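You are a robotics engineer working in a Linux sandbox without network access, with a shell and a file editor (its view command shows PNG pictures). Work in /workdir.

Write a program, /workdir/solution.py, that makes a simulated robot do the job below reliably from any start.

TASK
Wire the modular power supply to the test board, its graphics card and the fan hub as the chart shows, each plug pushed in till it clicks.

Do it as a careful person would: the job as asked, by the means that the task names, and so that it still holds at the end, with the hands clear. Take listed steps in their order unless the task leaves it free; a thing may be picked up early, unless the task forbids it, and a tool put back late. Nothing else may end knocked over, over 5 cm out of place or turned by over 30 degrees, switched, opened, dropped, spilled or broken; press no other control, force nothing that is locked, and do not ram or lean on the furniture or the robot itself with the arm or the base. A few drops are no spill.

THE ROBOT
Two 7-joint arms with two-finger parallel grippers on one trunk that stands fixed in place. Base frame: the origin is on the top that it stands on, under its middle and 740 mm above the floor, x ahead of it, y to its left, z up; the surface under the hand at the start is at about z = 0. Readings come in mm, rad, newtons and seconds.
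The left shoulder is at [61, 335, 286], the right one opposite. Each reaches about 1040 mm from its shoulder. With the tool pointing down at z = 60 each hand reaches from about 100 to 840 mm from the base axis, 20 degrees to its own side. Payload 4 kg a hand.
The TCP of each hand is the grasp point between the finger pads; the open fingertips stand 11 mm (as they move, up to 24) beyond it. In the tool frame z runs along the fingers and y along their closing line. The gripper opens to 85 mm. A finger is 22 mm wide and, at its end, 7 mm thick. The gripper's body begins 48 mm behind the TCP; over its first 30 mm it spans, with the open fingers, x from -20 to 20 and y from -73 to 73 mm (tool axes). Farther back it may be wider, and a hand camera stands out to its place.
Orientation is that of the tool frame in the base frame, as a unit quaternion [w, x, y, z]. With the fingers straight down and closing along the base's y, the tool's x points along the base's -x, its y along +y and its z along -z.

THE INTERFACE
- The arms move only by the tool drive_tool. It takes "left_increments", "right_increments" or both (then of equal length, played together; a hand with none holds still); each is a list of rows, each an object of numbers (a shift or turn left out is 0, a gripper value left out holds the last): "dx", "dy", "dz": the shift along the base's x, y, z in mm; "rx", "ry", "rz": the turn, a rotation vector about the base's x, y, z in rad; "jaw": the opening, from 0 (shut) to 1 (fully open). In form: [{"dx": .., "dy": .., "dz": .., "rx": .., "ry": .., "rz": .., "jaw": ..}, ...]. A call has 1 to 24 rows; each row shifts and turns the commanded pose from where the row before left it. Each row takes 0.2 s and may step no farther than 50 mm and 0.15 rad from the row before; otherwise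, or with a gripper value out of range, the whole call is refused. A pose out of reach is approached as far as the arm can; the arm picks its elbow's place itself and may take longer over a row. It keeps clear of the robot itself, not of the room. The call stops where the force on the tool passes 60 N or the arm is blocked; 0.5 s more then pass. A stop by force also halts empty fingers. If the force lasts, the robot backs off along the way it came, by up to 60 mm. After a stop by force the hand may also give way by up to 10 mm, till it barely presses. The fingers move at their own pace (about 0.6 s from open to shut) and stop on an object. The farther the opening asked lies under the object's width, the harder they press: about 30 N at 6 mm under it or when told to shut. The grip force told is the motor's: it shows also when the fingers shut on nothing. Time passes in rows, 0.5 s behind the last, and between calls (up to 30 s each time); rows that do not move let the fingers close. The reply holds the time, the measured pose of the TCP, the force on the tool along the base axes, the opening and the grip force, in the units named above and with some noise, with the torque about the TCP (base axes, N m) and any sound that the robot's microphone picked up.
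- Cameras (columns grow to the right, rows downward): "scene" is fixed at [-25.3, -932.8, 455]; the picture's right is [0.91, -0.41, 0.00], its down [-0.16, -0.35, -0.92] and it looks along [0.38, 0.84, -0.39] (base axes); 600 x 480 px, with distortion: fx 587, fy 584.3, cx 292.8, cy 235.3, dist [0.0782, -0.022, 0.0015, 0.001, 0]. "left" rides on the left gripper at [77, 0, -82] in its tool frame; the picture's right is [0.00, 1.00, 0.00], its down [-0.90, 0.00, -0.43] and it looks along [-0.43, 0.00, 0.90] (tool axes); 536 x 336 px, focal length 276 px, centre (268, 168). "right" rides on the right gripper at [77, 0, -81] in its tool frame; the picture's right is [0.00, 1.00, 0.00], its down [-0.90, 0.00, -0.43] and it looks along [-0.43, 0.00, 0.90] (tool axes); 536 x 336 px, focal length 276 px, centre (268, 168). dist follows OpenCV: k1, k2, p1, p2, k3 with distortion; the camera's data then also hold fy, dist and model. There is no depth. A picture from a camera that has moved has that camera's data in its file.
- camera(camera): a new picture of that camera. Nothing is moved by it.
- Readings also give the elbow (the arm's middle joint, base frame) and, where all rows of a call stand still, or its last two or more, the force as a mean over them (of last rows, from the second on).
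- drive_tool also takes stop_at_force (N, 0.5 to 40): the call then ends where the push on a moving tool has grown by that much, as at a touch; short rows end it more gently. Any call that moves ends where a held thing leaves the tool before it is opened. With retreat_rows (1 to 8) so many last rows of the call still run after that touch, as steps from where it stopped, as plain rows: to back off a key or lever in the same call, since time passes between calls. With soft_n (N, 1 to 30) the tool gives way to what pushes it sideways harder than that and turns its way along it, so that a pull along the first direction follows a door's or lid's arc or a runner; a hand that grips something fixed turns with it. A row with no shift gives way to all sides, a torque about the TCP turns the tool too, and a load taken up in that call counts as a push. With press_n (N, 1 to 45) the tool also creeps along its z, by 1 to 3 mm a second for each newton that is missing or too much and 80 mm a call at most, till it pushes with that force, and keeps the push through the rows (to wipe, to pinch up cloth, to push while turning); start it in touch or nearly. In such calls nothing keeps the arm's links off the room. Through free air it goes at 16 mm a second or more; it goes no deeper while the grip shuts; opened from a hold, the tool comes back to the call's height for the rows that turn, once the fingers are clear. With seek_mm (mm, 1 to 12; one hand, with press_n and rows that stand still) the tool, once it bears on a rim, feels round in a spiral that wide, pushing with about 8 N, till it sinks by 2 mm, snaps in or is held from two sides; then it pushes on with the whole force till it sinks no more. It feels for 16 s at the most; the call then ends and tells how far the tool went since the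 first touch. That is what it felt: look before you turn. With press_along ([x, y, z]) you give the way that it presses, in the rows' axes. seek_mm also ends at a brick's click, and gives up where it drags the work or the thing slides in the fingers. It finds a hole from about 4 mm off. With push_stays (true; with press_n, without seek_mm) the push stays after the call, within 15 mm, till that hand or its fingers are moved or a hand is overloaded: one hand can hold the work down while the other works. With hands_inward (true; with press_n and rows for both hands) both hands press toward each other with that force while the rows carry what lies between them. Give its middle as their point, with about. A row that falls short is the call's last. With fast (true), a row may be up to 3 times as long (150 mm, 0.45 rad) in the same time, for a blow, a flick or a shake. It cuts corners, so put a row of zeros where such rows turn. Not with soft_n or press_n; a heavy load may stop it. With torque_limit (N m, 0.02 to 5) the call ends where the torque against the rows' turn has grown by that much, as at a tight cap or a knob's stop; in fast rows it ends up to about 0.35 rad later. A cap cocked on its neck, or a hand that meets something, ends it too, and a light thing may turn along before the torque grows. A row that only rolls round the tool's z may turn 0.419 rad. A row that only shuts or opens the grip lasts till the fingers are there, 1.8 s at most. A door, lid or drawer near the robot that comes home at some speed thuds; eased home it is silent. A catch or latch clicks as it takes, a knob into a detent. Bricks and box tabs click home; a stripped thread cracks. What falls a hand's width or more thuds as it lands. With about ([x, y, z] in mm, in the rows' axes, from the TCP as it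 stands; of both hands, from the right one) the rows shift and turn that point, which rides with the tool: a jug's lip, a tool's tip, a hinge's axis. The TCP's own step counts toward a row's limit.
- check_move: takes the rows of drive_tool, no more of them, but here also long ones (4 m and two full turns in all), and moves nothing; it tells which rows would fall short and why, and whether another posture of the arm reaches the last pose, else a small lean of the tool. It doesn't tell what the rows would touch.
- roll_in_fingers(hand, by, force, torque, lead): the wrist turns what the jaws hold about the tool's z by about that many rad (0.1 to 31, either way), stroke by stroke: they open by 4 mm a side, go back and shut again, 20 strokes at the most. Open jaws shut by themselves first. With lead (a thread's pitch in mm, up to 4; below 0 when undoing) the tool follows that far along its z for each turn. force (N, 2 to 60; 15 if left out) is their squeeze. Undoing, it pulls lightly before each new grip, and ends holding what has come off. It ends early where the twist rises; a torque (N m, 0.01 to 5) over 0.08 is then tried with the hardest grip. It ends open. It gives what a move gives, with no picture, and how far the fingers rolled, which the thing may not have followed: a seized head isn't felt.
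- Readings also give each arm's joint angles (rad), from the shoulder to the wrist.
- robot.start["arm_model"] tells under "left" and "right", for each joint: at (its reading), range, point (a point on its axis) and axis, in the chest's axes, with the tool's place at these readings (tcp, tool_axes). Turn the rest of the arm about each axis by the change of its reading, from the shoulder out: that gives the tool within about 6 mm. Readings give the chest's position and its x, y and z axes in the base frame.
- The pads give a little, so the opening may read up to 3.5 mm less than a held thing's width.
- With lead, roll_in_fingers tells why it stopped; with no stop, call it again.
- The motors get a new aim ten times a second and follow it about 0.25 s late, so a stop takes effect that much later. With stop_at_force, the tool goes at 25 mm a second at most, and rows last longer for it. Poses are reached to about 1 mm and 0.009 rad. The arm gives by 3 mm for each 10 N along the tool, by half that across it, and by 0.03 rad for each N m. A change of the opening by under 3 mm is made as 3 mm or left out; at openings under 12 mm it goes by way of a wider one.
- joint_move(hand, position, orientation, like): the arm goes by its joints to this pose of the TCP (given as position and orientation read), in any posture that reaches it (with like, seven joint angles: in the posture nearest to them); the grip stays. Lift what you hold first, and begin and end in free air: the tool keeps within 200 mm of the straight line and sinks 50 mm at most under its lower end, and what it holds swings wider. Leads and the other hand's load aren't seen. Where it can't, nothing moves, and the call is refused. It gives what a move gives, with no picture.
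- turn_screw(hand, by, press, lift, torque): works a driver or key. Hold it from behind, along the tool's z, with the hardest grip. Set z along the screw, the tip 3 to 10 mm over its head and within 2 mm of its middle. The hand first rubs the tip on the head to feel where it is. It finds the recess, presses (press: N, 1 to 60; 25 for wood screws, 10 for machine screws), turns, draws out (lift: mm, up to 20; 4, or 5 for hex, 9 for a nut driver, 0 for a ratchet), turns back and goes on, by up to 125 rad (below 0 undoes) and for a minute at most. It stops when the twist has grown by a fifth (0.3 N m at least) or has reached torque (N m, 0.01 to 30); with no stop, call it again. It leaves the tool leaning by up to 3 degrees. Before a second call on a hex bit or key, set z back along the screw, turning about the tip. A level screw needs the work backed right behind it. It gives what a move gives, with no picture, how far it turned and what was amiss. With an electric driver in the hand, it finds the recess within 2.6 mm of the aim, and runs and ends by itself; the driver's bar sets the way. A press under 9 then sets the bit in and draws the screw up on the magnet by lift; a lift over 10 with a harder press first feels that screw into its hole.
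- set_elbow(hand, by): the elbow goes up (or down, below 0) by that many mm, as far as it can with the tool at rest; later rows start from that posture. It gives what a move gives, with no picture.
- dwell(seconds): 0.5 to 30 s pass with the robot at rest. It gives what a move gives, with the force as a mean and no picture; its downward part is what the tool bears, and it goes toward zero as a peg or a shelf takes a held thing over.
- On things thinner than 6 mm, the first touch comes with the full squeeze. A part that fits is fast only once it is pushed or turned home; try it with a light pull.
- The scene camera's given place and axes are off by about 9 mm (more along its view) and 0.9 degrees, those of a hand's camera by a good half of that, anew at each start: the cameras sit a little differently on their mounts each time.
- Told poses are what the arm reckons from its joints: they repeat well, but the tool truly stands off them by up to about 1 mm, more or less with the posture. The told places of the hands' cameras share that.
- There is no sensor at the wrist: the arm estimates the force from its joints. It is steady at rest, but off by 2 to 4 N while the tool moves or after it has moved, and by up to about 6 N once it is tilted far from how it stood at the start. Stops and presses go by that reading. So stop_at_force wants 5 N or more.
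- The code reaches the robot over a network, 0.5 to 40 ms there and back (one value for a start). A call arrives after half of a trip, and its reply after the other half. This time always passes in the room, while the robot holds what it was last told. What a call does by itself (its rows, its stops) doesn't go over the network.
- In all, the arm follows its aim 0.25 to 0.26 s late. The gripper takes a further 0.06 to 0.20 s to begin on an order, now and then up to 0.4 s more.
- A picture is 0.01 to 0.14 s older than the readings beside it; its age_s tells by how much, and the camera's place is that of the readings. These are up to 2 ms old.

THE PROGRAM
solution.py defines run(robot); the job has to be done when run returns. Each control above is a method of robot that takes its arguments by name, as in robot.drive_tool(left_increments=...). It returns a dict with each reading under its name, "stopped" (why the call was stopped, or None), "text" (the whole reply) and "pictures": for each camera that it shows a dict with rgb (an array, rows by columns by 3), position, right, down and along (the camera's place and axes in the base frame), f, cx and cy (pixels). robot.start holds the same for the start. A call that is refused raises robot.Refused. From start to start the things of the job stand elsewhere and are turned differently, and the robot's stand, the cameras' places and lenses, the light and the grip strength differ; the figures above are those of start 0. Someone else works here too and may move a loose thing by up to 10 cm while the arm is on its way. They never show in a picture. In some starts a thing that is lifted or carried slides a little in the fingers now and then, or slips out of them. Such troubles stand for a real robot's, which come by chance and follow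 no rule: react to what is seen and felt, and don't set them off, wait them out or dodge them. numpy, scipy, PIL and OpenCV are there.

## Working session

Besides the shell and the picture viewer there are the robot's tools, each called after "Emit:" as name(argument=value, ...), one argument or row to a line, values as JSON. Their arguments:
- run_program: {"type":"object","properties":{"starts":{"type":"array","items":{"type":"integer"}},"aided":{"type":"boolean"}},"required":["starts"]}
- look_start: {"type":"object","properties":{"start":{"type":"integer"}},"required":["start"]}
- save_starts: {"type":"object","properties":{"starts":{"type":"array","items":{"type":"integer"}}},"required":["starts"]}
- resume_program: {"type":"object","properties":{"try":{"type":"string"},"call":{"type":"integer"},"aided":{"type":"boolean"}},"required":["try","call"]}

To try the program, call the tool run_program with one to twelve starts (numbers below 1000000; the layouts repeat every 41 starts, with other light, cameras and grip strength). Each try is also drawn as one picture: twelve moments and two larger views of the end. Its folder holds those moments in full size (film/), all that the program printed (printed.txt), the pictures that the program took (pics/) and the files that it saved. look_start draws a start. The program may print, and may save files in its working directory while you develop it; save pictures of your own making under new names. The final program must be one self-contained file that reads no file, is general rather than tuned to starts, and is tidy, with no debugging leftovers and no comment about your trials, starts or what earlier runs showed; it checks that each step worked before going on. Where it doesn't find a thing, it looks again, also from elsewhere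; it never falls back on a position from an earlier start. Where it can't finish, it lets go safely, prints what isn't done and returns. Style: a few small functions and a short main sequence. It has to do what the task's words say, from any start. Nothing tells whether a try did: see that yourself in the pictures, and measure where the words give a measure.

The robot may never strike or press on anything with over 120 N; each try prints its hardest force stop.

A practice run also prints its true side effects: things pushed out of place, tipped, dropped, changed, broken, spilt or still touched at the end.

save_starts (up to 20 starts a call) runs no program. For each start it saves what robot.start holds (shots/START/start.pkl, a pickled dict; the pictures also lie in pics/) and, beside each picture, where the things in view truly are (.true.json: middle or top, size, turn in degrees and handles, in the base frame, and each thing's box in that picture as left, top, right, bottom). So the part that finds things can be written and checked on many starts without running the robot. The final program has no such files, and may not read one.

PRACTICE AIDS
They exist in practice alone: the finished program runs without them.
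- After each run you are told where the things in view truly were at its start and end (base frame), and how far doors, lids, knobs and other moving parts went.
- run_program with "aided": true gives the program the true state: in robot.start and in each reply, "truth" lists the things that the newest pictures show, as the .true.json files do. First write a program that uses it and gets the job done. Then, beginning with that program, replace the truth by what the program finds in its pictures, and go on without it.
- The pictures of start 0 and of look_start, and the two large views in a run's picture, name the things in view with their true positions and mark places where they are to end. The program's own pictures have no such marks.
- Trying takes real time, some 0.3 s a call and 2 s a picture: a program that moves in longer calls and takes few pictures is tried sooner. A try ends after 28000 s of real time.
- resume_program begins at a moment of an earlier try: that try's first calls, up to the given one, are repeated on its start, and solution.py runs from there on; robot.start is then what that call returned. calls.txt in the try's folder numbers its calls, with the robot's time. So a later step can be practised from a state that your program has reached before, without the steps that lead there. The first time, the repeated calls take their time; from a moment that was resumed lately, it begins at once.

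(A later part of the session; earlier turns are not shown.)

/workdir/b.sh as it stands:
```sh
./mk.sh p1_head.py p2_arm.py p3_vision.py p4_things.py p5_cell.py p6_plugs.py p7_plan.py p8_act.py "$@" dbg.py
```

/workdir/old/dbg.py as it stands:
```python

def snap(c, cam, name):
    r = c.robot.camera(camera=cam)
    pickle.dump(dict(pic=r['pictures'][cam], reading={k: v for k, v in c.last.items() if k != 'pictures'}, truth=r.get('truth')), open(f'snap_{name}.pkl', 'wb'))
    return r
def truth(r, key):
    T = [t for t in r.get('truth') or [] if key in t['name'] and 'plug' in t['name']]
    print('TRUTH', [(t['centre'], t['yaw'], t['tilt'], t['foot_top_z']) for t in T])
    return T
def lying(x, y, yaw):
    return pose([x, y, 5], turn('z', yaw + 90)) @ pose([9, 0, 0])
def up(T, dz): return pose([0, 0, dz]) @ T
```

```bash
    """Tool poses that bring the held plug to a free place on the table, where it is easy to take again."""
    cell, P, n = arm.cell, arm.plug, 20000
    places = pose(P[:3, 3] * [1, 1, 0] + random.uniform(-300, 300, (n, 3)) * [1, 1, 0], turn('ZYX', *random.uniform([0, -20, 0], [360, 50, 360], (n, 3)).T))
    places[:, 2, 3] += 6 - apply(places, np.r_[CORNERS[job.colour], apply(arm.grip.pose, finger_points(arm.grip.width))])[..., 2].min(1)
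    costs = (2 * angle(places, P) + norm(places[:, :3, 3] - job.home, axis=1) / 30 + strain(job, places) + 8 * np.abs(places[:, 2, 0]) + 6 * (1 - places[:, 2, 2])
             + 10 * np.maximum((places @ arm.grip.pose)[:, 2, 2] + 0.7, 0))
    places, costs = places[np.argsort(costs)[:400]], np.sort(costs)[:400]
    around = places[:, None, :3, 3] * [1, 1, 0] + np.mgrid[-45:46:15, -45:46:15, 3:4].reshape(3, -1).T
    again = np.min([hand.roughly(places @ take.pose) + take.cost + 2 * angle(places, job.socket) for hand in cell.arms for take in job.takes], 0)
    costs += (40 * clutter(job.views, around) + arm.roughly(raised(places @ arm.grip.pose, 40)) + np.minimum(again, 30)
              + 4 * crowding(cell.clearance(places[:, :3, 3], table=False) - 30, 70))
    ways = [np.array([*route(cell, P, raised(places[k], 15)), places[k]]) @ arm.grip.pose for k in np.argsort(costs)[:15]]
    efforts = [arm.plan(between(arm.tool, *way), arm.joints)[0] for way in ways]
    return ways[np.argmin(np.sort(costs)[:15] + efforts)]
E
cat > p8_act.py <<'E'


# ---------------------------------------------------------------- handling plugs

SQUARE, ASKEW, DANGLING = np.array([[2.5, 0.7, 2.5, 1.5, 8, 1.5], [2.5, 1, 2.5, 8, 8, 8], [3, 8, 8, 15, 15, 15]])
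HOPS = (((0, 0), (0, 1.8), (0, -1.8)), ((0, 0), (0, 3.2), (0, -3.2), (1.6, 0), (-1.6, 0)), ((0, 0), (1.5, 2), (-1.5, -2), (1.5, -2), (-1.5, 2)))


def depth(job, P):
    """How far a plug's nose is in the socket; very negative if it is not before it."""
    x, y, z = (inv(job.socket) @ P)[:3, 3]
    return x + 9.5 if np.hypot(y, z) < 8 and angle(P, job.socket) < 0.4 else -100


def close_on(arm, grip, plug, held):
    """Shuts the jaws on a plug or its lead. They bring it to the pose `held`, unless they catch it by its edges."""
    extra = arm.jaws(0) - grip.width
    if not -4 < extra < 4.5:
        arm.jaws(grip.width + 2 * PLAY)
        raise Trouble('the jaws missed the plug')
    doubt = DANGLING if grip.kind == 'lead' else ASKEW if extra > 0.9 else SQUARE
    arm.grip = Record(pose=inv(plug if doubt is ASKEW else held) @ arm.tool, width=arm.width, kind=grip.kind, doubt=doubt)


def release(arm):
    arm.jaws(arm.grip.width + 2 * PLAY)
    arm.grip = None


def check_hold(arm):
    if arm.width < max(arm.grip.width - 4.5, 1):
        arm.grip = None
        raise Trouble('the plug slipped out of the fingers')


def gauge(job, arm, views, wider=1):
    """Corrects the grip by how the plug is seen to sit in the fingers."""
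    check_hold(arm)
    arm.grip.pose = inv(refit(job.colour, views, arm.plug, wider * arm.grip.doubt)) @ arm.tool


def pick(cell, job, plugs, views):
    """Takes one of the plugs, off the table or out of the socket. Returns the arm that holds it."""
    choice = plan_pick(cell, job, plugs, views)
    arm, grip, job.near = choice.arm, choice.grip, choice.plug[:3, 3]
    print(' pick', choice.use, arm.name, grip.kind, grip.lean, round(grip.pose[0, 3]), six(choice.plug), round(choice.total))  # dbg
    job.tried.append((grip.kind, (arm.name, grip.lean)))
    arm.other.retire()
    arm.jaws(grip.width + 2 * PLAY)
    arm.reach(choice.held @ grip.pose @ back(60), choice.postures[0])
    arm.shift(choice.held @ grip.pose @ back(30))
    seen = refit(job.colour, views := [arm.see()], choice.plug, [0.8, 0.8, 0.4, 2, 2, 2])
    if np.dot(quality(PLUGS[job.colour], views, seen), [4, 1]) < -0.05:
        raise Trouble('the plug is no longer there')
    plug, held = (pose(change(choice.plug, seen)[0]) @ P for P in (choice.plug, choice.held))
    arm.shift(held @ grip.pose @ back(15))
    arm.ease(held @ grip.pose)
    close_on(arm, grip, plug, held)
    arm.shift(pose(-20 * job.socket[:3, 0] if depth(job, plug) > -2 else [0, 0, 25 + 25 * (grip.kind == 'lead')]) @ arm.tool, 10)
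    check_hold(arm)
    if grip.kind == 'lead':
        gauge(job, arm, [arm.see()])
    return arm


def hand_over(job, giver):
    """Passes the plug to the other hand and returns that arm."""
    taker, plan = giver.other, plan_handover(job, giver, giver.grip, giver.plug, giver.joints, 30)
    if plan.cost >= BLOCKED:
        raise Trouble('the plug must be taken anew')
    print(' handover', round(plan.cost), six(plan.place))  # dbg
    giver.follow(*route(giver.cell, giver.plug, plan.place) @ giver.grip.pose)
    check_hold(giver)
    taker.jaws(WIDTH[job.colour] + 3 * PLAY)
    taker.reach(standoff(plan.tool), plan.posture)
    for gap in (25, 12):
        gauge(job, giver, [giver.see(), taker.see()])
        costs = take_costs(job, giver.grip) + [15 * angle(giver.plug @ take.pose, plan.tool) for take in job.takes]
        if costs.min() >= BLOCKED:
            raise Trouble('the plug has turned in the fingers')
        take, P = job.takes[np.argmin(costs)], giver.plug
        taker.shift(P @ take.pose @ back(gap))
    print('  take', take.lean, take.pose[:3, 0].round(1), round(hands_apart(giver.grip, take), 1))  # dbg
    away = P @ ahead(12 * (giver.grip.kind == 'nose')) @ giver.grip.pose @ back(20)
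    taker.ease(P @ take.pose)
    close_on(taker, take, P, P)
    release(giver)
    giver.shift(away)
    giver.withdraw()
    giver.retire()
    check_hold(taker)
    return taker


def bring(job, arm):
    """Carries the held plug before its socket. Returns the arms whose cameras look at both."""
    socket = job.socket
    _, *way, last = approach(arm.cell, arm.plug, socket) @ arm.grip.pose
    arm.follow(*way, then=[last])
    check_hold(arm)
    side = socket[:3, 1] * np.sign(socket[:3, 1] @ (arm.other.shoulder - socket[:3, 3]))
    with suppress(Trouble):
        arm.other.look(apply(socket, [(-26, 0, 0), (-22, 0, 0), (-10, 0, 0), (-1, 0, 0)]), 185, side + 0.2 * socket[:3, 2] + [0, 0, 0.35])
        return [arm, arm.other]
    return [arm]


def line_up(job, arm, watchers, gaps, wider):
    """Steers the held plug up to the socket's mouth by pictures that are made to agree on where the socket is."""
    for gap in gaps:
        views = [watcher.see() for watcher in watchers]
        sockets = [locate_socket(job, arm, view) for view in views]
        job.socket = sockets[0]
        print('  sockets', *[six(inv(arm.cell.socket(job)) @ T)[:3] for T in sockets])  # dbg
        gauge(job, arm, [view.among(arm.cell.known(), job.socket @ inv(T)) for view, T in zip(views, sockets)], wider)
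        print('  off', six(inv(job.socket) @ arm.plug))  # dbg
        arm.shift(job.socket @ ahead(-9.5 - gap) @ arm.grip.pose)


def unload(arm, idle):
    """Gives way until the hand bears no more than `idle`."""
    for _ in range(8):
        if norm(arm.force - idle) < 4:
            break
        arm.drive([dict(zip(('dx', 'dy', 'dz'), (0.4 * (arm.force - idle)).tolist()))])


def press(job, arm, forces):
    """Pushes into the socket ever harder, until the click. Tells whether it was heard."""
    for force in forces:
        if not arm.cell.heard('snap', job.since):
            arm.drive([{}] * 5, press_n=force, press_along=job.socket[:3, 0].tolist())
    return arm.cell.heard('snap', job.since)


def enter(job, arm, hops, idle):
    """Feels for the socket's mouth at small offsets across it. Tells whether the plug's nose went in."""
    for y, z in hops:
        aim = job.socket @ pose([0, y, z])
        arm.shift(aim @ ahead(-12.5) @ arm.grip.pose)
        arm.shift(aim @ arm.grip.pose, 1, stop_at_force=6)
        d = depth(job, arm.plug)  # dbg
        press(job, arm, [12])
        print(' hop', y, z, round(d, 1), round(depth(job, arm.plug), 1), (inv(job.socket) @ arm.plug)[1:3, 3].round(1))  # dbg
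        check_hold(arm)
        if depth(job, arm.plug) > 1.6:
            return True
        unload(arm, idle)
        arm.shift(pose(-3 * job.socket[:3, 0]) @ arm.tool)
    return False


def push_from_behind(job, arm):
    """Pushes a plug that sticks in its socket home, with the corners of the fingers against the middle of its back."""
    held, wide, rear = inv(job.socket) @ arm.tool, arm.grip.width, min(depth(job, arm.plug), 6) - 22.7
    width, lean = max(wide - 16, WIRE[job.colour] + 2), np.degrees(np.arctan2(held[0, 2], -held[2, 2]))
    tool = leaning(np.clip((lean + 90) % 360 - 90, 10, 170)) @ (HALF_TURN if held[1, 1] > 0 else pose())
    tool = pose([0, 0, -2 * np.sign(tool[2, 2] ** 3 * -1)]) @ tool @ pose([-11 * np.sign(tool[0, 0]), 0, -tip(width)])
    release(arm)
    arm.shift(job.socket @ ahead(rear - 8) @ tool)
    arm.jaws(width)
    idle = arm.force
    arm.shift(job.socket @ ahead(rear - 5) @ tool)
    arm.shift(job.socket @ ahead(-11) @ tool, 1.5, stop_at_force=6)
    d = [(inv(job.socket) @ arm.tool @ inv(tool))[0, 3] + 22.7]  # dbg
    press(job, arm, (20, 30, 38, 45))
    print(' wedge', np.round(d + [(inv(job.socket) @ arm.tool @ inv(tool))[0, 3] + 22.7], 1), arm.cell.heard('snap', job.since))  # dbg
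    unload(arm, idle)
    arm.jaws(wide + 2 * PLAY)


def insert(job, arm, watchers):
    """Finds the socket's mouth with the held plug and pushes the plug in till it clicks."""
    job.since = len(arm.cell.sounds)
    for tries, hops in enumerate(HOPS):
        line_up(job, arm, watchers, (9, 3, 3)[:3 - bool(tries)], 1 + tries / 2)
        idle = arm.force
        note('ready', job.colour, arm.plug)  # dbg
        if enter(job, arm, hops, idle):
            break
    else:
        raise Trouble('the plug did not find the socket')
    clicked = press(job, arm, (20, 27))
    print(' depth', round(depth(job, arm.plug), 1), clicked)  # dbg
    unload(arm, idle)
    if clicked:
        release(arm)
    else:
        push_from_behind(job, arm)
    if not arm.cell.heard('snap', job.since):
        raise Trouble('the plug did not click')


def lay_down(job, arm):
    check_hold(arm)
    if depth(job, arm.plug) > -20:
        arm.shift(pose(-25 * job.socket[:3, 0]) @ arm.tool)
    *way, last = plan_lay_down(job, arm)
    arm.follow(*way)
    job.near = arm.plug[:3, 3]
    print(' laid', six(last @ inv(arm.grip.pose)))  # dbg
    arm.shift(last, 3, stop_at_force=8)


def free_hands(cell, job):
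    """Lays down what the hands still hold and brings the arms to their waiting places, the idle one first."""
    for arm in sorted(cell.arms, key=lambda arm: (arm.grip is not None, -arm.width)):
        if arm.grip:
            with suppress(Trouble):
                lay_down(job, arm)
        for attempt in range(3):
            with suppress(Trouble):
                if arm.grip:
                    release(arm)
                if attempt or arm.room(apply(arm.tool, arm.fingers)).min() < 45 or arm.width < 10:
                    arm.jaws(max(arm.width, 25))
                    arm.withdraw()
                arm.retire()
                break


def connect(cell, job):
    """One attempt to put a plug of the job's lead into the job's socket."""
    job.views = measure_fixture(cell, job)
    job.socket = cell.socket(job)
    job.anchor = next((T for (_, colour), (T, _) in cell.seated.items() if colour == job.colour), None)
    job.takes = best_grips(cell, GRIPS[job.colour, 'body'], job.socket)
    stuck = plug_in_socket(job, job.views) if job.tried else None
    arm = pick(cell, job, *(find_plugs(cell, job) if stuck is None else ([stuck], job.views)))
    if plan_direct(job, arm, arm.grip, arm.plug, arm.joints) >= BLOCKED:
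        arm = hand_over(job, arm)
    insert(job, arm, bring(job, arm))
    cell.seated[job.fixture, job.colour] = cell.socket(job), plug_parts(job.colour)
    if job.colour == 'black' and job.anchor is not None:
        cell.keep_out.append((cell.things['power supply'][0], BLACK_LOOP))


def run(robot):
    cell = Cell(robot)
    survey(cell)
    near = {colour: np.array([330., 300 * side, 0]) for colour, side in zip(WIDTH, (-1, -1, 1, 1))}
    homes = dict(near)
    for colour, fixture in (('black', 'power supply'), ('black', 'test board'), ('blue', 'power supply'), ('blue', 'fan hub'),
                            ('white', 'test board'), ('white', 'power supply'), ('red', 'test board'), ('red', 'power supply')):
        job = Record(colour=colour, fixture=fixture, near=near[colour], home=homes[colour], tried=[])
        for attempt in range(3):
            print(' JOB', colour, fixture, attempt)  # dbg
            try:
                connect(cell, job)
                near[colour] = (job.near + job.socket[:3, 3]) / 2 * [1, 1, 0]
                print(f'ok {colour[:3]}-{fixture[0]}')  # dbg
                break
            except Trouble as trouble:
                print(f'{colour[:3]}-{fixture[0]}: {trouble}')
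            finally:
                free_hands(cell, job)
E
python - <<'E'
from sub import sub
sub('dbg.py',[("things=dict(c.things),","things=dict(c.things), seated=dict(c.seated), keep_out=list(c.keep_out),"),("cell.things = dict(state['things'])","cell.things, cell.seated, cell.keep_out = dict(state['things']), dict(state['seated']), list(state['keep_out'])"),("[-9., 0, 2]","[-8.8, 0, 1.8]")])
sub('p8_act.py',[("-2 * np.sign(tool[2, 2] ** 3 * -1)","2 * np.sign(tool[2, 2])")])
sub('lib.py',[("[t for n,t in st['things'].items() if n!='unseen']","[t for n,t in st['things'].items() if n not in('unseen','walls')]+list(st.get('seated',{}).values())")])
E
cat > t11.py <<'E'
from lib import *
def fake(s):
    c=Cell.__new__(Cell); c.last=dict(s['reading']); st=s['state']; th=st['things']
    if 'seated' in st: c.things,c.seated,c.keep_out=dict(th),dict(st['seated']),list(st['keep_out'])
    else:
        c.things={k:v for k,v in th.items() if isinstance(k,str) and k!='walls'}; c.seated={k:v for k,v in th.items() if isinstance(k,tuple)}; c.keep_out=[th['walls']]
        if len(c.seated)>=2: c.keep_out.append((th['power supply'][0],BLACK_LOOP))
    c.last['pictures']={n:dict(position=[0,0,0],right=[1,0,0],down=[0,1,0],along=[0,0,1]) for n in ('left','right')}
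    c.left,c.right=c.arms=Arm(c,'left'),Arm(c,'right')
    for a in c.arms:
        a.lens=st['lens'][a.name]; a.tint=st['tint'][a.name]
        a.rest=st['rest'][a.name] if 'rest' in st else np.array([.8,-.3,.5,2,.1,1.4,2.7] if a.side>0 else [-1.4,.6,-2.3,2,.4,1.6,2.2])
    return c
def fakejob(c,colour,fixture):
    j=Record(colour=colour,fixture=fixture,tried=[],home=np.array([330.,-300 if colour in('black','blue') else 300,0])); j.socket=c.socket(j)
    j.anchor=next((T for (_,k),(T,_) in c.seated.items() if k==colour),None); j.takes=best_grips(c,GRIPS[colour,'body'],j.socket); return j
E
cat > t21.py <<'E'
from t11 import *
import io,contextlib
for run in sys.argv[1:]:
    L=open(f'runs/{run}/log.txt').read().split('\n'); N=[k for k in pickle.load(open(f'runs/{run}/notes.pkl','rb')) if k[1]=='plug']; job=None; done=set()
    for l in L:
        if l.startswith('    #') and ' snap ' in l: last=int(l.split()[2])
        if l.startswith(' JOB'): job=l.split()
        if l.startswith(' pick') or 'no hand can' in l:
            if job[-1]!='0': continue
            s=snap(run,last); c=fake(s); j=fakejob(c,job[1],' '.join(job[2:4])); Ps=[k[3] for k in N if k[0]==last]
            vs=[rview(snap(run,n)) for n in (last-1,last)]; t=time.time(); buf=io.StringIO()
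            try:
                with contextlib.redirect_stdout(buf): o=plan_pick(c,j,Ps,vs)
                print(run,job[1:3],'->',o.use,o.arm.name,o.grip.lean,o.grip.pose[:3,0].round(1),'x',round(o.grip.pose[0,3]),'cost',round(o.cost),round(o.effort),round(o.total),'roll',round(np.degrees(np.arctan2(o.plug[2,1],o.plug[2,2]))),f'{time.time()-t:.0f}s',flush=True)
            except Trouble as e: print(run,job,e)
E
sed -i "s/'p7_plan.py'):/'p7_plan.py','p8_act.py'):/" lib.py; echo "six=lambda T: np.r_[T[:3,3], np.degrees(Rot.from_matrix(T[:3,:3]).as_rotvec())]" >> lib.py
time python -c "import lib"; (python t21.py 017_start3 017_start9 016_start3 > v/o1.txt 2>&1 & python t21.py 017_start10 017_start17 > v/o2.txt 2>&1; wait); cat v/o1.txt v/o2.txt
```

```text
017_start3 ['black', 'power'] -> table right 0 [1. 0. 0.] x -6 cost 33 1 94 roll 0 5s
017_start3 ['black', 'test'] -> table right 0 [-1. -0.  0.] x -6 cost 41 3 102 roll -2 7s
017_start3 ['blue', 'power'] -> socket right -10 [ 1.   0.  -0.2] x -12 cost 42 10 52 roll 0 2s
017_start3 ['blue', 'fan'] -> socket left 120 [ 0.5 -0.  -0.9] x -23 cost 49 9 55 roll -158 3s
017_start3 ['white', 'test'] -> handover left -10 [-1.  -0.   0.2] x 17 cost 24 1 43 roll 0 5s
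017_start3 ['white', 'power'] -> lead left -30 [-0.9 -0.4  0.3] x -24 cost 48 3 159 roll -58 1s
017_start3 ['red', 'test'] -> handover left 0 [-1. -0.  0.] x 13 cost 53 3 76 roll 1 5s
017_start3 ['JOB', 'red', 'power', 'supply', '0'] no hand can get at the red plug
017_start9 ['black', 'power'] -> socket right -10 [-1.  -0.   0.2] x -11 cost 48 13 64 roll 0 2s
017_start9 ['black', 'test'] -> table right 0 [-1. -0.  0.] x -6 cost 56 1 117 roll 0 4s
017_start9 ['blue', 'power'] -> socket right -10 [-1.  -0.   0.2] x -12 cost 54 10 65 roll 0 3s
017_start9 ['blue', 'fan'] -> socket right 50 [-0.6 -0.  -0.8] x -20 cost 77 3 80 roll 10 7s
017_start9 ['white', 'test'] -> handover right 20 [-0.9 -0.  -0.3] x 7 cost 39 3 60 roll 0 7s
017_start9 ['white', 'power'] -> lead right 30 [-0.9  0.  -0.5] x -50 cost 58 4 87 roll -1 4s
017_start9 ['red', 'test'] -> handover left 0 [-1. -0.  0.] x 13 cost 51 1 70 roll -1 7s
017_start9 ['red', 'power'] -> lead right 45 [ 0.7 -0.6 -0.4] x -82 cost 57 2 167 roll -120 5s
017_start10 ['black', 'power'] -> socket right 0 [-1. -0.  0.] x -14 cost 29 3 32 roll -1 3s
017_start10 ['black', 'test'] -> socket left 60 [0.5 0.  0.9] x -20 cost 46 10 55 roll 1 2s
017_start10 ['blue', 'power'] -> socket right 0 [-1. -0.  0.] x -14 cost 41 3 44 roll 1 3s
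017_start10 ['blue', 'fan'] -> socket left 70 [0.3 0.  0.9] x -24 cost 45 7 55 roll 1 2s
017_start10 ['white', 'test'] -> handover left 0 [-1. -0.  0.] x 13 cost 25 2 45 roll -1 5s
017_start10 ['white', 'power'] -> handover left 170 [-1.  -0.   0.2] x 11 cost 55 1 87 roll 165 12s
017_start10 ['red', 'test'] -> handover left -10 [-1.  -0.   0.2] x 17 cost 51 1 71 roll 0 5s
017_start10 ['red', 'power'] -> lead right 45 [ 0.7 -0.7 -0.1] x -97 cost 62 2 94 roll -97 5s
017_start17 ['black', 'power'] -> socket right 0 [1. 0. 0.] x -14 cost 26 3 30 roll -1 3s
017_start17 ['black', 'test'] -> socket left 60 [0.5 0.  0.9] x -20 cost 45 9 55 roll 0 2s
017_start17 ['blue', 'fan'] -> socket left 70 [0.3 0.  0.9] x -24 cost 44 8 51 roll 1 2s
017_start17 ['white', 'test'] -> handover left 0 [-1. -0.  0.] x 13 cost 29 2 51 roll 1 6s
017_start17 ['white', 'power'] -> lead right 30 [ 0.9 -0.2  0.4] x -60 cost 55 7 86 roll -27 6s
017_start17 ['red', 'test'] -> handover left 0 [1. 0. 0.] x 13 cost 45 2 65 roll -1 7s
017_start17 ['JOB', 'red', 'power', 'supply', '0'] no hand can get at the red plug
real	0m3.315s
user	0m3.346s
sys	0m0.097s
```

```bash
cd /workdir && ls && wc -l p?.py dbg.py && cat b.sh && cat p1.py p2.py
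```

```text
b.sh
base.py
cal012.pkl
cal1.py
cal10r.npy
cal2.py
dbg.py
e_close.py
e_survey.py
fix012.pkl
g2.py
geo.py
lay.py
layout.pkl
lg.sh
lg2.sh
lib.py
mk.sh
mont.py
motion.py
ms.py
old
old1
old2
p1_head.py
p2_arm.py
p3_vision.py
p4_things.py
p5_cell.py
p6_plugs.py
p7_plan.py
p8_act.py
pics
runs
seg.sh
shots
sift.pkl
solution.py
start0
sub.py
t1.py
t10.py
t11.py
t12.py
t13.py
t14.py
t15.py
t16.py
t17.py
t18.py
t19.py
t2.py
t20.py
t21.py
t3.py
t4.py
t5.py
t6.py
t7.py
t8.py
t9.py
t_col.py
v
x1.py
  76 dbg.py
  76 totalwc: 'p?.py': No such file or directory
```

```bash
cd /workdir && cat p3.py p4.py p5.py
```

```text
cat: p3.py: No such file or directory
cat: p4.py: No such file or directory
cat: p5.py: No such file or directory
```

```bash
cd /workdir && cat b.sh && cat p1_head.py p2_arm.py
```

```text
./mk.sh p1_head.py p2_arm.py p3_vision.py p4_things.py p5_cell.py p6_plugs.py p7_plan.py p8_act.py "$@" dbg.py
"""Wires the modular power supply to the test board, its graphics card and the fan hub.

Lengths are in mm. A plug's frame has x along its nose, z towards its latch and its origin on the front of its body.
A socket's frame is that of the plug seated in it.
"""
import itertools
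from contextlib import suppress
from types import SimpleNamespace as Record

import cv2
import numpy as np
from numpy.linalg import inv, norm
from scipy.optimize import least_squares
from scipy.spatial.transform import Rotation as Rot

random = np.random.default_rng(0)


class Trouble(Exception):
    """A step did not work out."""


# ---------------------------------------------------------------- geometry

def turn(axes, *degrees):
    angles = np.stack(np.broadcast_arrays(*degrees), -1)
    return Rot.from_euler(axes, angles.reshape(-1, len(axes)), degrees=True).as_matrix().reshape(*angles.shape[:-1], 3, 3)


def pose(place=(0, 0, 0), axes=np.eye(3)):
    place, axes = np.asarray(place, float), np.asarray(axes)
    T = np.zeros(np.broadcast_shapes(place.shape[:-1], axes.shape[:-2]) + (4, 4))
    T[..., :3, :3], T[..., :3, 3], T[..., 3, 3] = axes, place, 1
    return T


def apply(T, points):
    """Points (n, 3) carried by one pose or by a stack of poses."""
    points = np.asarray(points, float)
    return points @ np.swapaxes(T[..., :3, :3], -1, -2) + (T[..., :3, 3] if points.ndim == 1 else T[..., None, :3, 3])


def unit(v):
    return v / (norm(v, axis=-1, keepdims=True) + 1e-9)


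def raised(T, by):
    return pose([0, 0, by]) @ T


def change(A, B):
    """Shift and rotation vector from pose A to pose B."""
    return B[:3, 3] - A[:3, 3], Rot.from_matrix(B[:3, :3] @ A[:3, :3].T).as_rotvec()


def between(*poses):
    """Poses in short steps from the first pose (left out) through the others."""
    path = []
    for A, B in zip(poses, poses[1:]):
        move, spin = change(A, B)
        n = int(max(1, np.ceil(norm(move) / 130), np.ceil(norm(spin) / 0.6)))
        path += [pose(A[:3, 3] + move * k / n, Rot.from_rotvec(spin * k / n).as_matrix() @ A[:3, :3]) for k in range(1, n + 1)]
    return path


def box_gap(points, low, high):
    """Signed distance from points to a box."""
    out = np.maximum(low - points, points - high)
    return norm(np.maximum(out, 0), axis=-1) + np.minimum(out.max(-1), 0)


def angle(A, B):
    """The angles between the axes of poses, in rad."""
    return np.arccos(np.clip(((A[..., :3, :3] * B[..., :3, :3]).sum((-1, -2)) - 1) / 2, -1, 1))


def ahead(by):
    return pose([by, 0, 0])


def back(by):
    return pose([0, 0, -by])


# ---------------------------------------------------------------- arms

LIMITS = np.array([[-3.05, 3.05], [-2.19, 2.19], [-3.05, 3.05], [0.04, 2.53], [-3.05, 3.05], [-2.04, 2.04], [-3.05, 3.05]])
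UPPER, FORE, HAND = 421.0, 314.5, 309.5
HAND_BALLS = np.array([[0, 0, -70, 25], [0, 48, -66, 20], [0, -48, -66, 20], [0, 32, -34, 17], [0, -32, -34, 17], [0, 0, -110, 40],
                       [0, 0, -160, 46], [0, 0, -230, 46], [0, 0, -310, 55], [83, 0, -94, 20], [55, 25, -160, 22], [55, -25, -160, 22]], float)
RADII = np.r_[55, 55, 60, 70, 50, 45, HAND_BALLS[:, 3]]
BLOCKED = 100
OVER_LEADS = 190


def tip(width):
    """How far the fingertips stand beyond the TCP at an opening."""
    return 11.1 + 0.93 * (np.sqrt(57.15 ** 2 - (width / 2 - 4.8) ** 2) - 43)


def crowding(gaps, wanted):
    """A cost for gaps that are smaller than wanted, and a far higher one for overlaps."""
    return 6 * np.clip(1 - gaps / wanted, 0, 1) ** 2 + BLOCKED * (gaps < 0) * (1 - gaps / 20)


class Arm:
    def __init__(self, cell, name):
        self.cell, self.name = cell, name
        self.side = 1 if name == 'left' else -1
        self.shoulder = np.array([60., 330 * self.side, 286])
        self.signs = np.array([-self.side, 1, self.side, 1, self.side, 1, self.side])
        self.lens, self.tint, self.rest = inv(self.tool) @ told(cell.last['pictures'][name]), np.zeros(2), self.joints
        self.grip = None

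    def read(self, what):
        return np.array(self.cell.last[f'{self.name}_{what}'], float)

    @property
    def tool(self):
        return pose(self.read('position'), Rot.from_quat(np.roll(self.read('orientation'), -1)).as_matrix())

    @property
    def joints(self):
        return self.read('joint angles')

    @property
    def width(self):
        return float(self.read('width'))

    @property
    def fingers(self):
        return [(0, side * (self.width / 2 + 4), tip(self.width) - z) for side in (-1, 1) for z in (8, 30)]

    @property
    def force(self):
        return self.read('contact_force')

    @property
    def plug(self):
        return self.tool @ inv(self.grip.pose)

    @property
    def other(self):
        return self.cell.right if self.side > 0 else self.cell.left

    def forward(self, q):
        """Tool poses and the middles of the balls that stand for the arm, at joint angles (n, 7)."""
        q = np.atleast_2d(q) * self.signs
        upper = Rot.from_euler('ZYZ', q[:, :3]).as_matrix()
        fore = upper @ Rot.from_euler('Y', q[:, 3:4]).as_matrix()
        hand = fore @ Rot.from_euler('ZYZ', q[:, 4:]).as_matrix() * [-1, -1, 1]
        elbow = self.shoulder + UPPER * upper[:, :, 2]
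        T = pose(elbow + FORE * fore[:, :, 2] + HAND * hand[:, :, 2], hand)
        links = [self.shoulder + k * UPPER * upper[:, :, 2] for k in (0.3, 0.55, 0.8, 1)] + [elbow + k * FORE * fore[:, :, 2] for k in (0.3, 0.65)]
        return T, np.concatenate([np.stack(links, 1), apply(T, HAND_BALLS[:, :3])], 1)

    def postures(self, T):
        """Joint angles that put the tool at T, for many places of the elbow; stretched out where T is too far."""
        wrist = apply(T, [0, 0, -HAND])
        way, reach = unit(wrist - self.shoulder), np.clip(norm(wrist - self.shoulder), 150, UPPER + FORE - 0.01)
        near = (UPPER ** 2 - FORE ** 2 + reach ** 2) / (2 * reach)
        up, swing = unit([0, 0, 1.] - way * way[2]), np.radians(np.arange(-80, 81, 8))[:, None]
        elbow = near * way + np.sqrt(max(UPPER ** 2 - near ** 2, 1)) * (np.cos(swing) * up + np.sin(swing) * np.cross(way, up))
        upper, fore = unit(elbow), unit(reach * way - elbow)
        hinge = unit(np.cross(upper, fore))
        first = Rot.from_matrix(np.stack([np.cross(hinge, upper), hinge, upper], -1)).as_euler('ZYZ')
        last = Rot.from_matrix(np.stack([np.cross(hinge, fore), hinge, fore], 1) @ T[:3, :3] * [-1, -1, 1]).as_euler('ZYZ')
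        bend = np.arccos(np.clip((upper * fore).sum(1), -1, 1))
        both = lambda angles: (angles, angles * [1, -1, 1] + [np.pi, 0, np.pi])
        q = np.vstack([np.c_[a, bend, b] for a in both(first) for b in both(last)]) * self.signs
        return (q + np.pi) % (2 * np.pi) - np.pi

    def from_pedestal(self, points):
        return box_gap(points, self.shoulder - [20, 20, 286], self.shoulder + 20) - 45

    def room(self, points, others=None):
        """The distance from points to the things around and to the other arm (at joint angles `others`)."""
        (tool,), (balls,) = self.other.forward(self.other.joints if others is None else others)
        gaps = norm(points[..., None, :] - np.r_[balls, apply(tool, self.other.fingers)], axis=-1) - np.r_[RADII, [12] * 4]
        return np.min([self.cell.clearance(points), gaps.min(-1), self.other.from_pedestal(points)], 0)

    def cost(self, q, others=None):
        """How badly postures near the joints' limits and whatever the arm could touch."""
        balls = self.forward(q)[1]
        room = np.minimum(q - LIMITS[:, 0], LIMITS[:, 1] - q)
        cost = crowding(room - 0.06, 0.25).sum(1) + BLOCKED * (q[:, 3] < 0.3) + (707 - balls[:, 3, 2]) / 400
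        gaps = self.room(balls, others)
        gaps[:, 5:] = np.minimum(gaps[:, 5:], self.from_pedestal(balls[:, 5:]))
        return cost + crowding(gaps - RADII, np.where(RADII > 44, 60, 20)).sum(1)

    def roughly(self, poses):
        """A quick stand-in for the cost of many tool poses that leaves the arm's postures out."""
        balls = apply(poses, HAND_BALLS[:, :3])
        way = balls[:, 8] - self.shoulder
        gaps = np.min([self.cell.clearance(balls), self.from_pedestal(balls), self.other.from_pedestal(balls)], 0)
        return (crowding(230 - np.abs(norm(way, axis=1) - 490), 60) + crowding(gaps - HAND_BALLS[:, 3], 20).sum(1)
                + 4 * np.clip(-(unit(unit(way) - [0, 0, 1.5]) * poses[:, :3, 2]).sum(1), 0, 1))

    def plan(self, path, start=None, others=(None,)):
        """The cheapest chain of postures along tool poses, running on from the joint angles `start` if given.

        `others` tells where the other arm stands at each pose; its last entry holds for the remaining ones."""
        last, total, trail = (self.joints if start is None else start)[None], np.zeros(1), []
        for k, T in enumerate(path):
            q = self.postures(T)
            jump = np.abs(q[:, None] - last[None])
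            through = total + 0.3 * (jump ** 2).sum(2) + (0 if start is None and not trail else BLOCKED * (jump.max(2) > 1.3))
            trail.append((q, through.argmin(1)))
            cost = self.cost(q, others[min(k, len(others) - 1)])
            total, last = through.min(1) + np.where(cost < BLOCKED, cost / np.sqrt(len(path)), cost), q
        k, chain = total.argmin(), []
        for q, back in reversed(trail):
            chain.insert(0, q[k])
            k = back[k]
        return total.min(), chain

    def move_joints(self, T, q):
        try:
            reply = self.cell.call('joint_move', hand=self.name, position=T[:3, 3].tolist(), like=q.tolist(),
                                   orientation=np.roll(Rot.from_matrix(T[:3, :3]).as_quat(), 1).tolist())
        except Trouble:
            reply = self.shift(between(self.tool, T)[0], stop_at_force=18)
        if reply['stopped'] or norm(change(self.tool, T)[0]) > 20:
            raise Trouble(f'the {self.name} arm did not get there: {reply["stopped"]}')

    def follow(self, *goals, then=()):
        """Moves the tool along straight lines through the goals, in postures from which the poses `then` can follow."""
        path = between(self.tool, *goals)
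        cost, chain = self.plan(path + list(then), self.joints)
        if cost >= BLOCKED:
            raise Trouble(f'no free way for the {self.name} arm')
        for T, q in zip(path, chain):
            self.move_joints(T, q)

    def above(self, q):
        """A posture near q with the hand drawn back and its fingers lifted over the leads."""
        (T,), _ = self.forward(q)
        lift = OVER_LEADS - apply(T, [0, 0, 24.])[2]
        near = self.postures(raised(T @ back(lift / 3), 0.75 * lift))
        return q if lift < 30 else near[np.argmin(norm(near - q, axis=1) + self.cost(near) / 20)]

    def reach(self, goal, q):
        """Brings the empty hand to a goal and posture by any free way."""
        def costs(postures):
            tips = self.room(apply(self.forward(postures)[0], self.fingers)).min(1)
            return self.cost(postures) + 20 * np.clip(1 - tips / 110, 0, 2) ** 2 + BLOCKED * (tips < 16)
        way = np.array([self.joints, *np.linspace(self.above(self.joints), self.above(q), 3), q])
        ends, share = costs(way[[0, -1]]).max(), np.linspace(0, 1, 12)[1:, None, None]
        for tries, doubt in enumerate((0, 0.2, 0.4, 0.3, 0.15, 0.8, 0.5, 0.3, 0.2, 1.2, 0.8, 0.5, 0.3, 0.2, 0.1)):
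            n = 50 if doubt else 1
            ways = way + random.normal(size=(n, 5, 7)) * np.linspace(0, doubt, n)[:, None, None] * [[0], [0.6], [1], [0.6], [0]]
            legs = np.diff(ways, axis=1)
            along = costs((ways[:, None, :-1] + legs[:, None] * share).reshape(-1, 7)).reshape(n, -1)
            best = np.argmin(along.mean(1) + along.max(1) / 4 + 2 * norm(legs, axis=2).sum(1))
            way = ways[best]
            if along[best].max() < ends + 3 + 3 * tries:
                break
        else:
            raise Trouble(f'no free way for the {self.name} arm')
        for a, b in itertools.pairwise(way):
            for step in np.linspace(a, b, int(np.abs(b - a).max() / 0.8) + 2)[1:]:
                if min(np.abs(step - end).max() for end in (self.joints, q)) > 0.12:
                    self.move_joints(self.forward(step)[0][0], step)
        self.move_joints(goal, q)

    def withdraw(self):
        """Draws the open hand back and up from among the leads, giving way to any that catches on it."""
        self.shift(self.tool @ back(60), stop_at_force=12)
        for _ in range(6):
            lift = OVER_LEADS - apply(self.tool, [0, 0, 24.])[2]
            if lift < 30 or not self.shift(raised(self.tool @ back(lift / 3), 0.75 * lift), stop_at_force=12)['stopped']:
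                break
            self.shift(pose(30 * unit(self.force * [1, 1, 0.3] + random.normal(size=3))) @ self.tool, stop_at_force=12)

    def retire(self):
        if np.abs(self.joints - self.rest).max() > 0.25:
            self.reach(self.forward(self.rest)[0][0], self.rest)

    def drive(self, rows, **options):
        return self.cell.call('drive_tool', **{self.name + '_increments': rows}, **options)

    def shift(self, goal, step=25., **options):
        """A short straight move."""
        move, spin = change(self.tool, goal)
        n = int(np.clip(np.ceil(max(norm(move) / step, norm(spin) / 0.1)), 1, 24))
        return self.drive([dict(zip(('dx', 'dy', 'dz', 'rx', 'ry', 'rz'), (np.r_[move, spin] / n).tolist()))] * n, **options)

    def ease(self, goal):
        """Moves gently to a goal close by."""
        for force in (8, 14):
            if not self.shift(goal, 3, stop_at_force=force)['stopped']:
                break
        if norm(change(self.tool, goal)[0]) > 3:
            raise Trouble(f'something is in the way of the {self.name} hand')

    def jaws(self, width):
        self.drive([{'jaw': float(np.clip(width / 85, 0, 1))}])
        return self.width

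    def see(self):
        picture = self.cell.robot.camera(camera=self.name)['pictures'][self.name]
        return View(picture, self.tool @ self.lens, self.tint, self.cell.known())

    def look(self, points, distance, way, unlike=()):
        """Takes a picture of one or more points from about that distance and direction, and from elsewhere than the views `unlike`."""
        n, way, points = 1500, unit(np.array(way, float)), np.atleast_2d(points)
        target = points.mean(0)
        ways = unit(way + random.normal(size=(n, 3)) * np.linspace(0, 0.7, n)[:, None])
        eyes = target + ways * distance * random.uniform(1, 1.4, (n, 1))
        right = unit(np.cross(random.normal(size=(n, 3)), ways))
        poses = pose(eyes, np.stack([right, np.cross(right, ways), -ways], -1) @ turn('x', -6)) @ inv(self.lens)
        costs = 10 * norm(ways - way, axis=1) + 10 * norm(eyes - target, axis=1) / distance + norm(poses - self.tool, axis=1)[:, :2].sum(1)
        costs += BLOCKED * (self.room(apply(poses, self.fingers)).min(1) < 45)
        costs += 30 * np.mean([self.cell.hidden(point, eyes, self.other) for point in points], 0)
        for view in unlike:
            costs += 20 * np.clip(1 - norm(ways - unit(view.camera[:3, 3] - target), axis=1) / 0.7, 0, 1)
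        options = [(costs[k], poses[k], *self.plan([poses[k]])) for k in np.argsort(costs + self.roughly(poses))[:50]]
        for cost, T, effort, (q,) in sorted(options, key=lambda option: option[0] + option[2])[:4]:
            if cost + effort < BLOCKED:
                with suppress(Trouble):
                    self.reach(T, q)
                    return self.see()
        raise Trouble(f'the {self.name} hand cannot look there')
```

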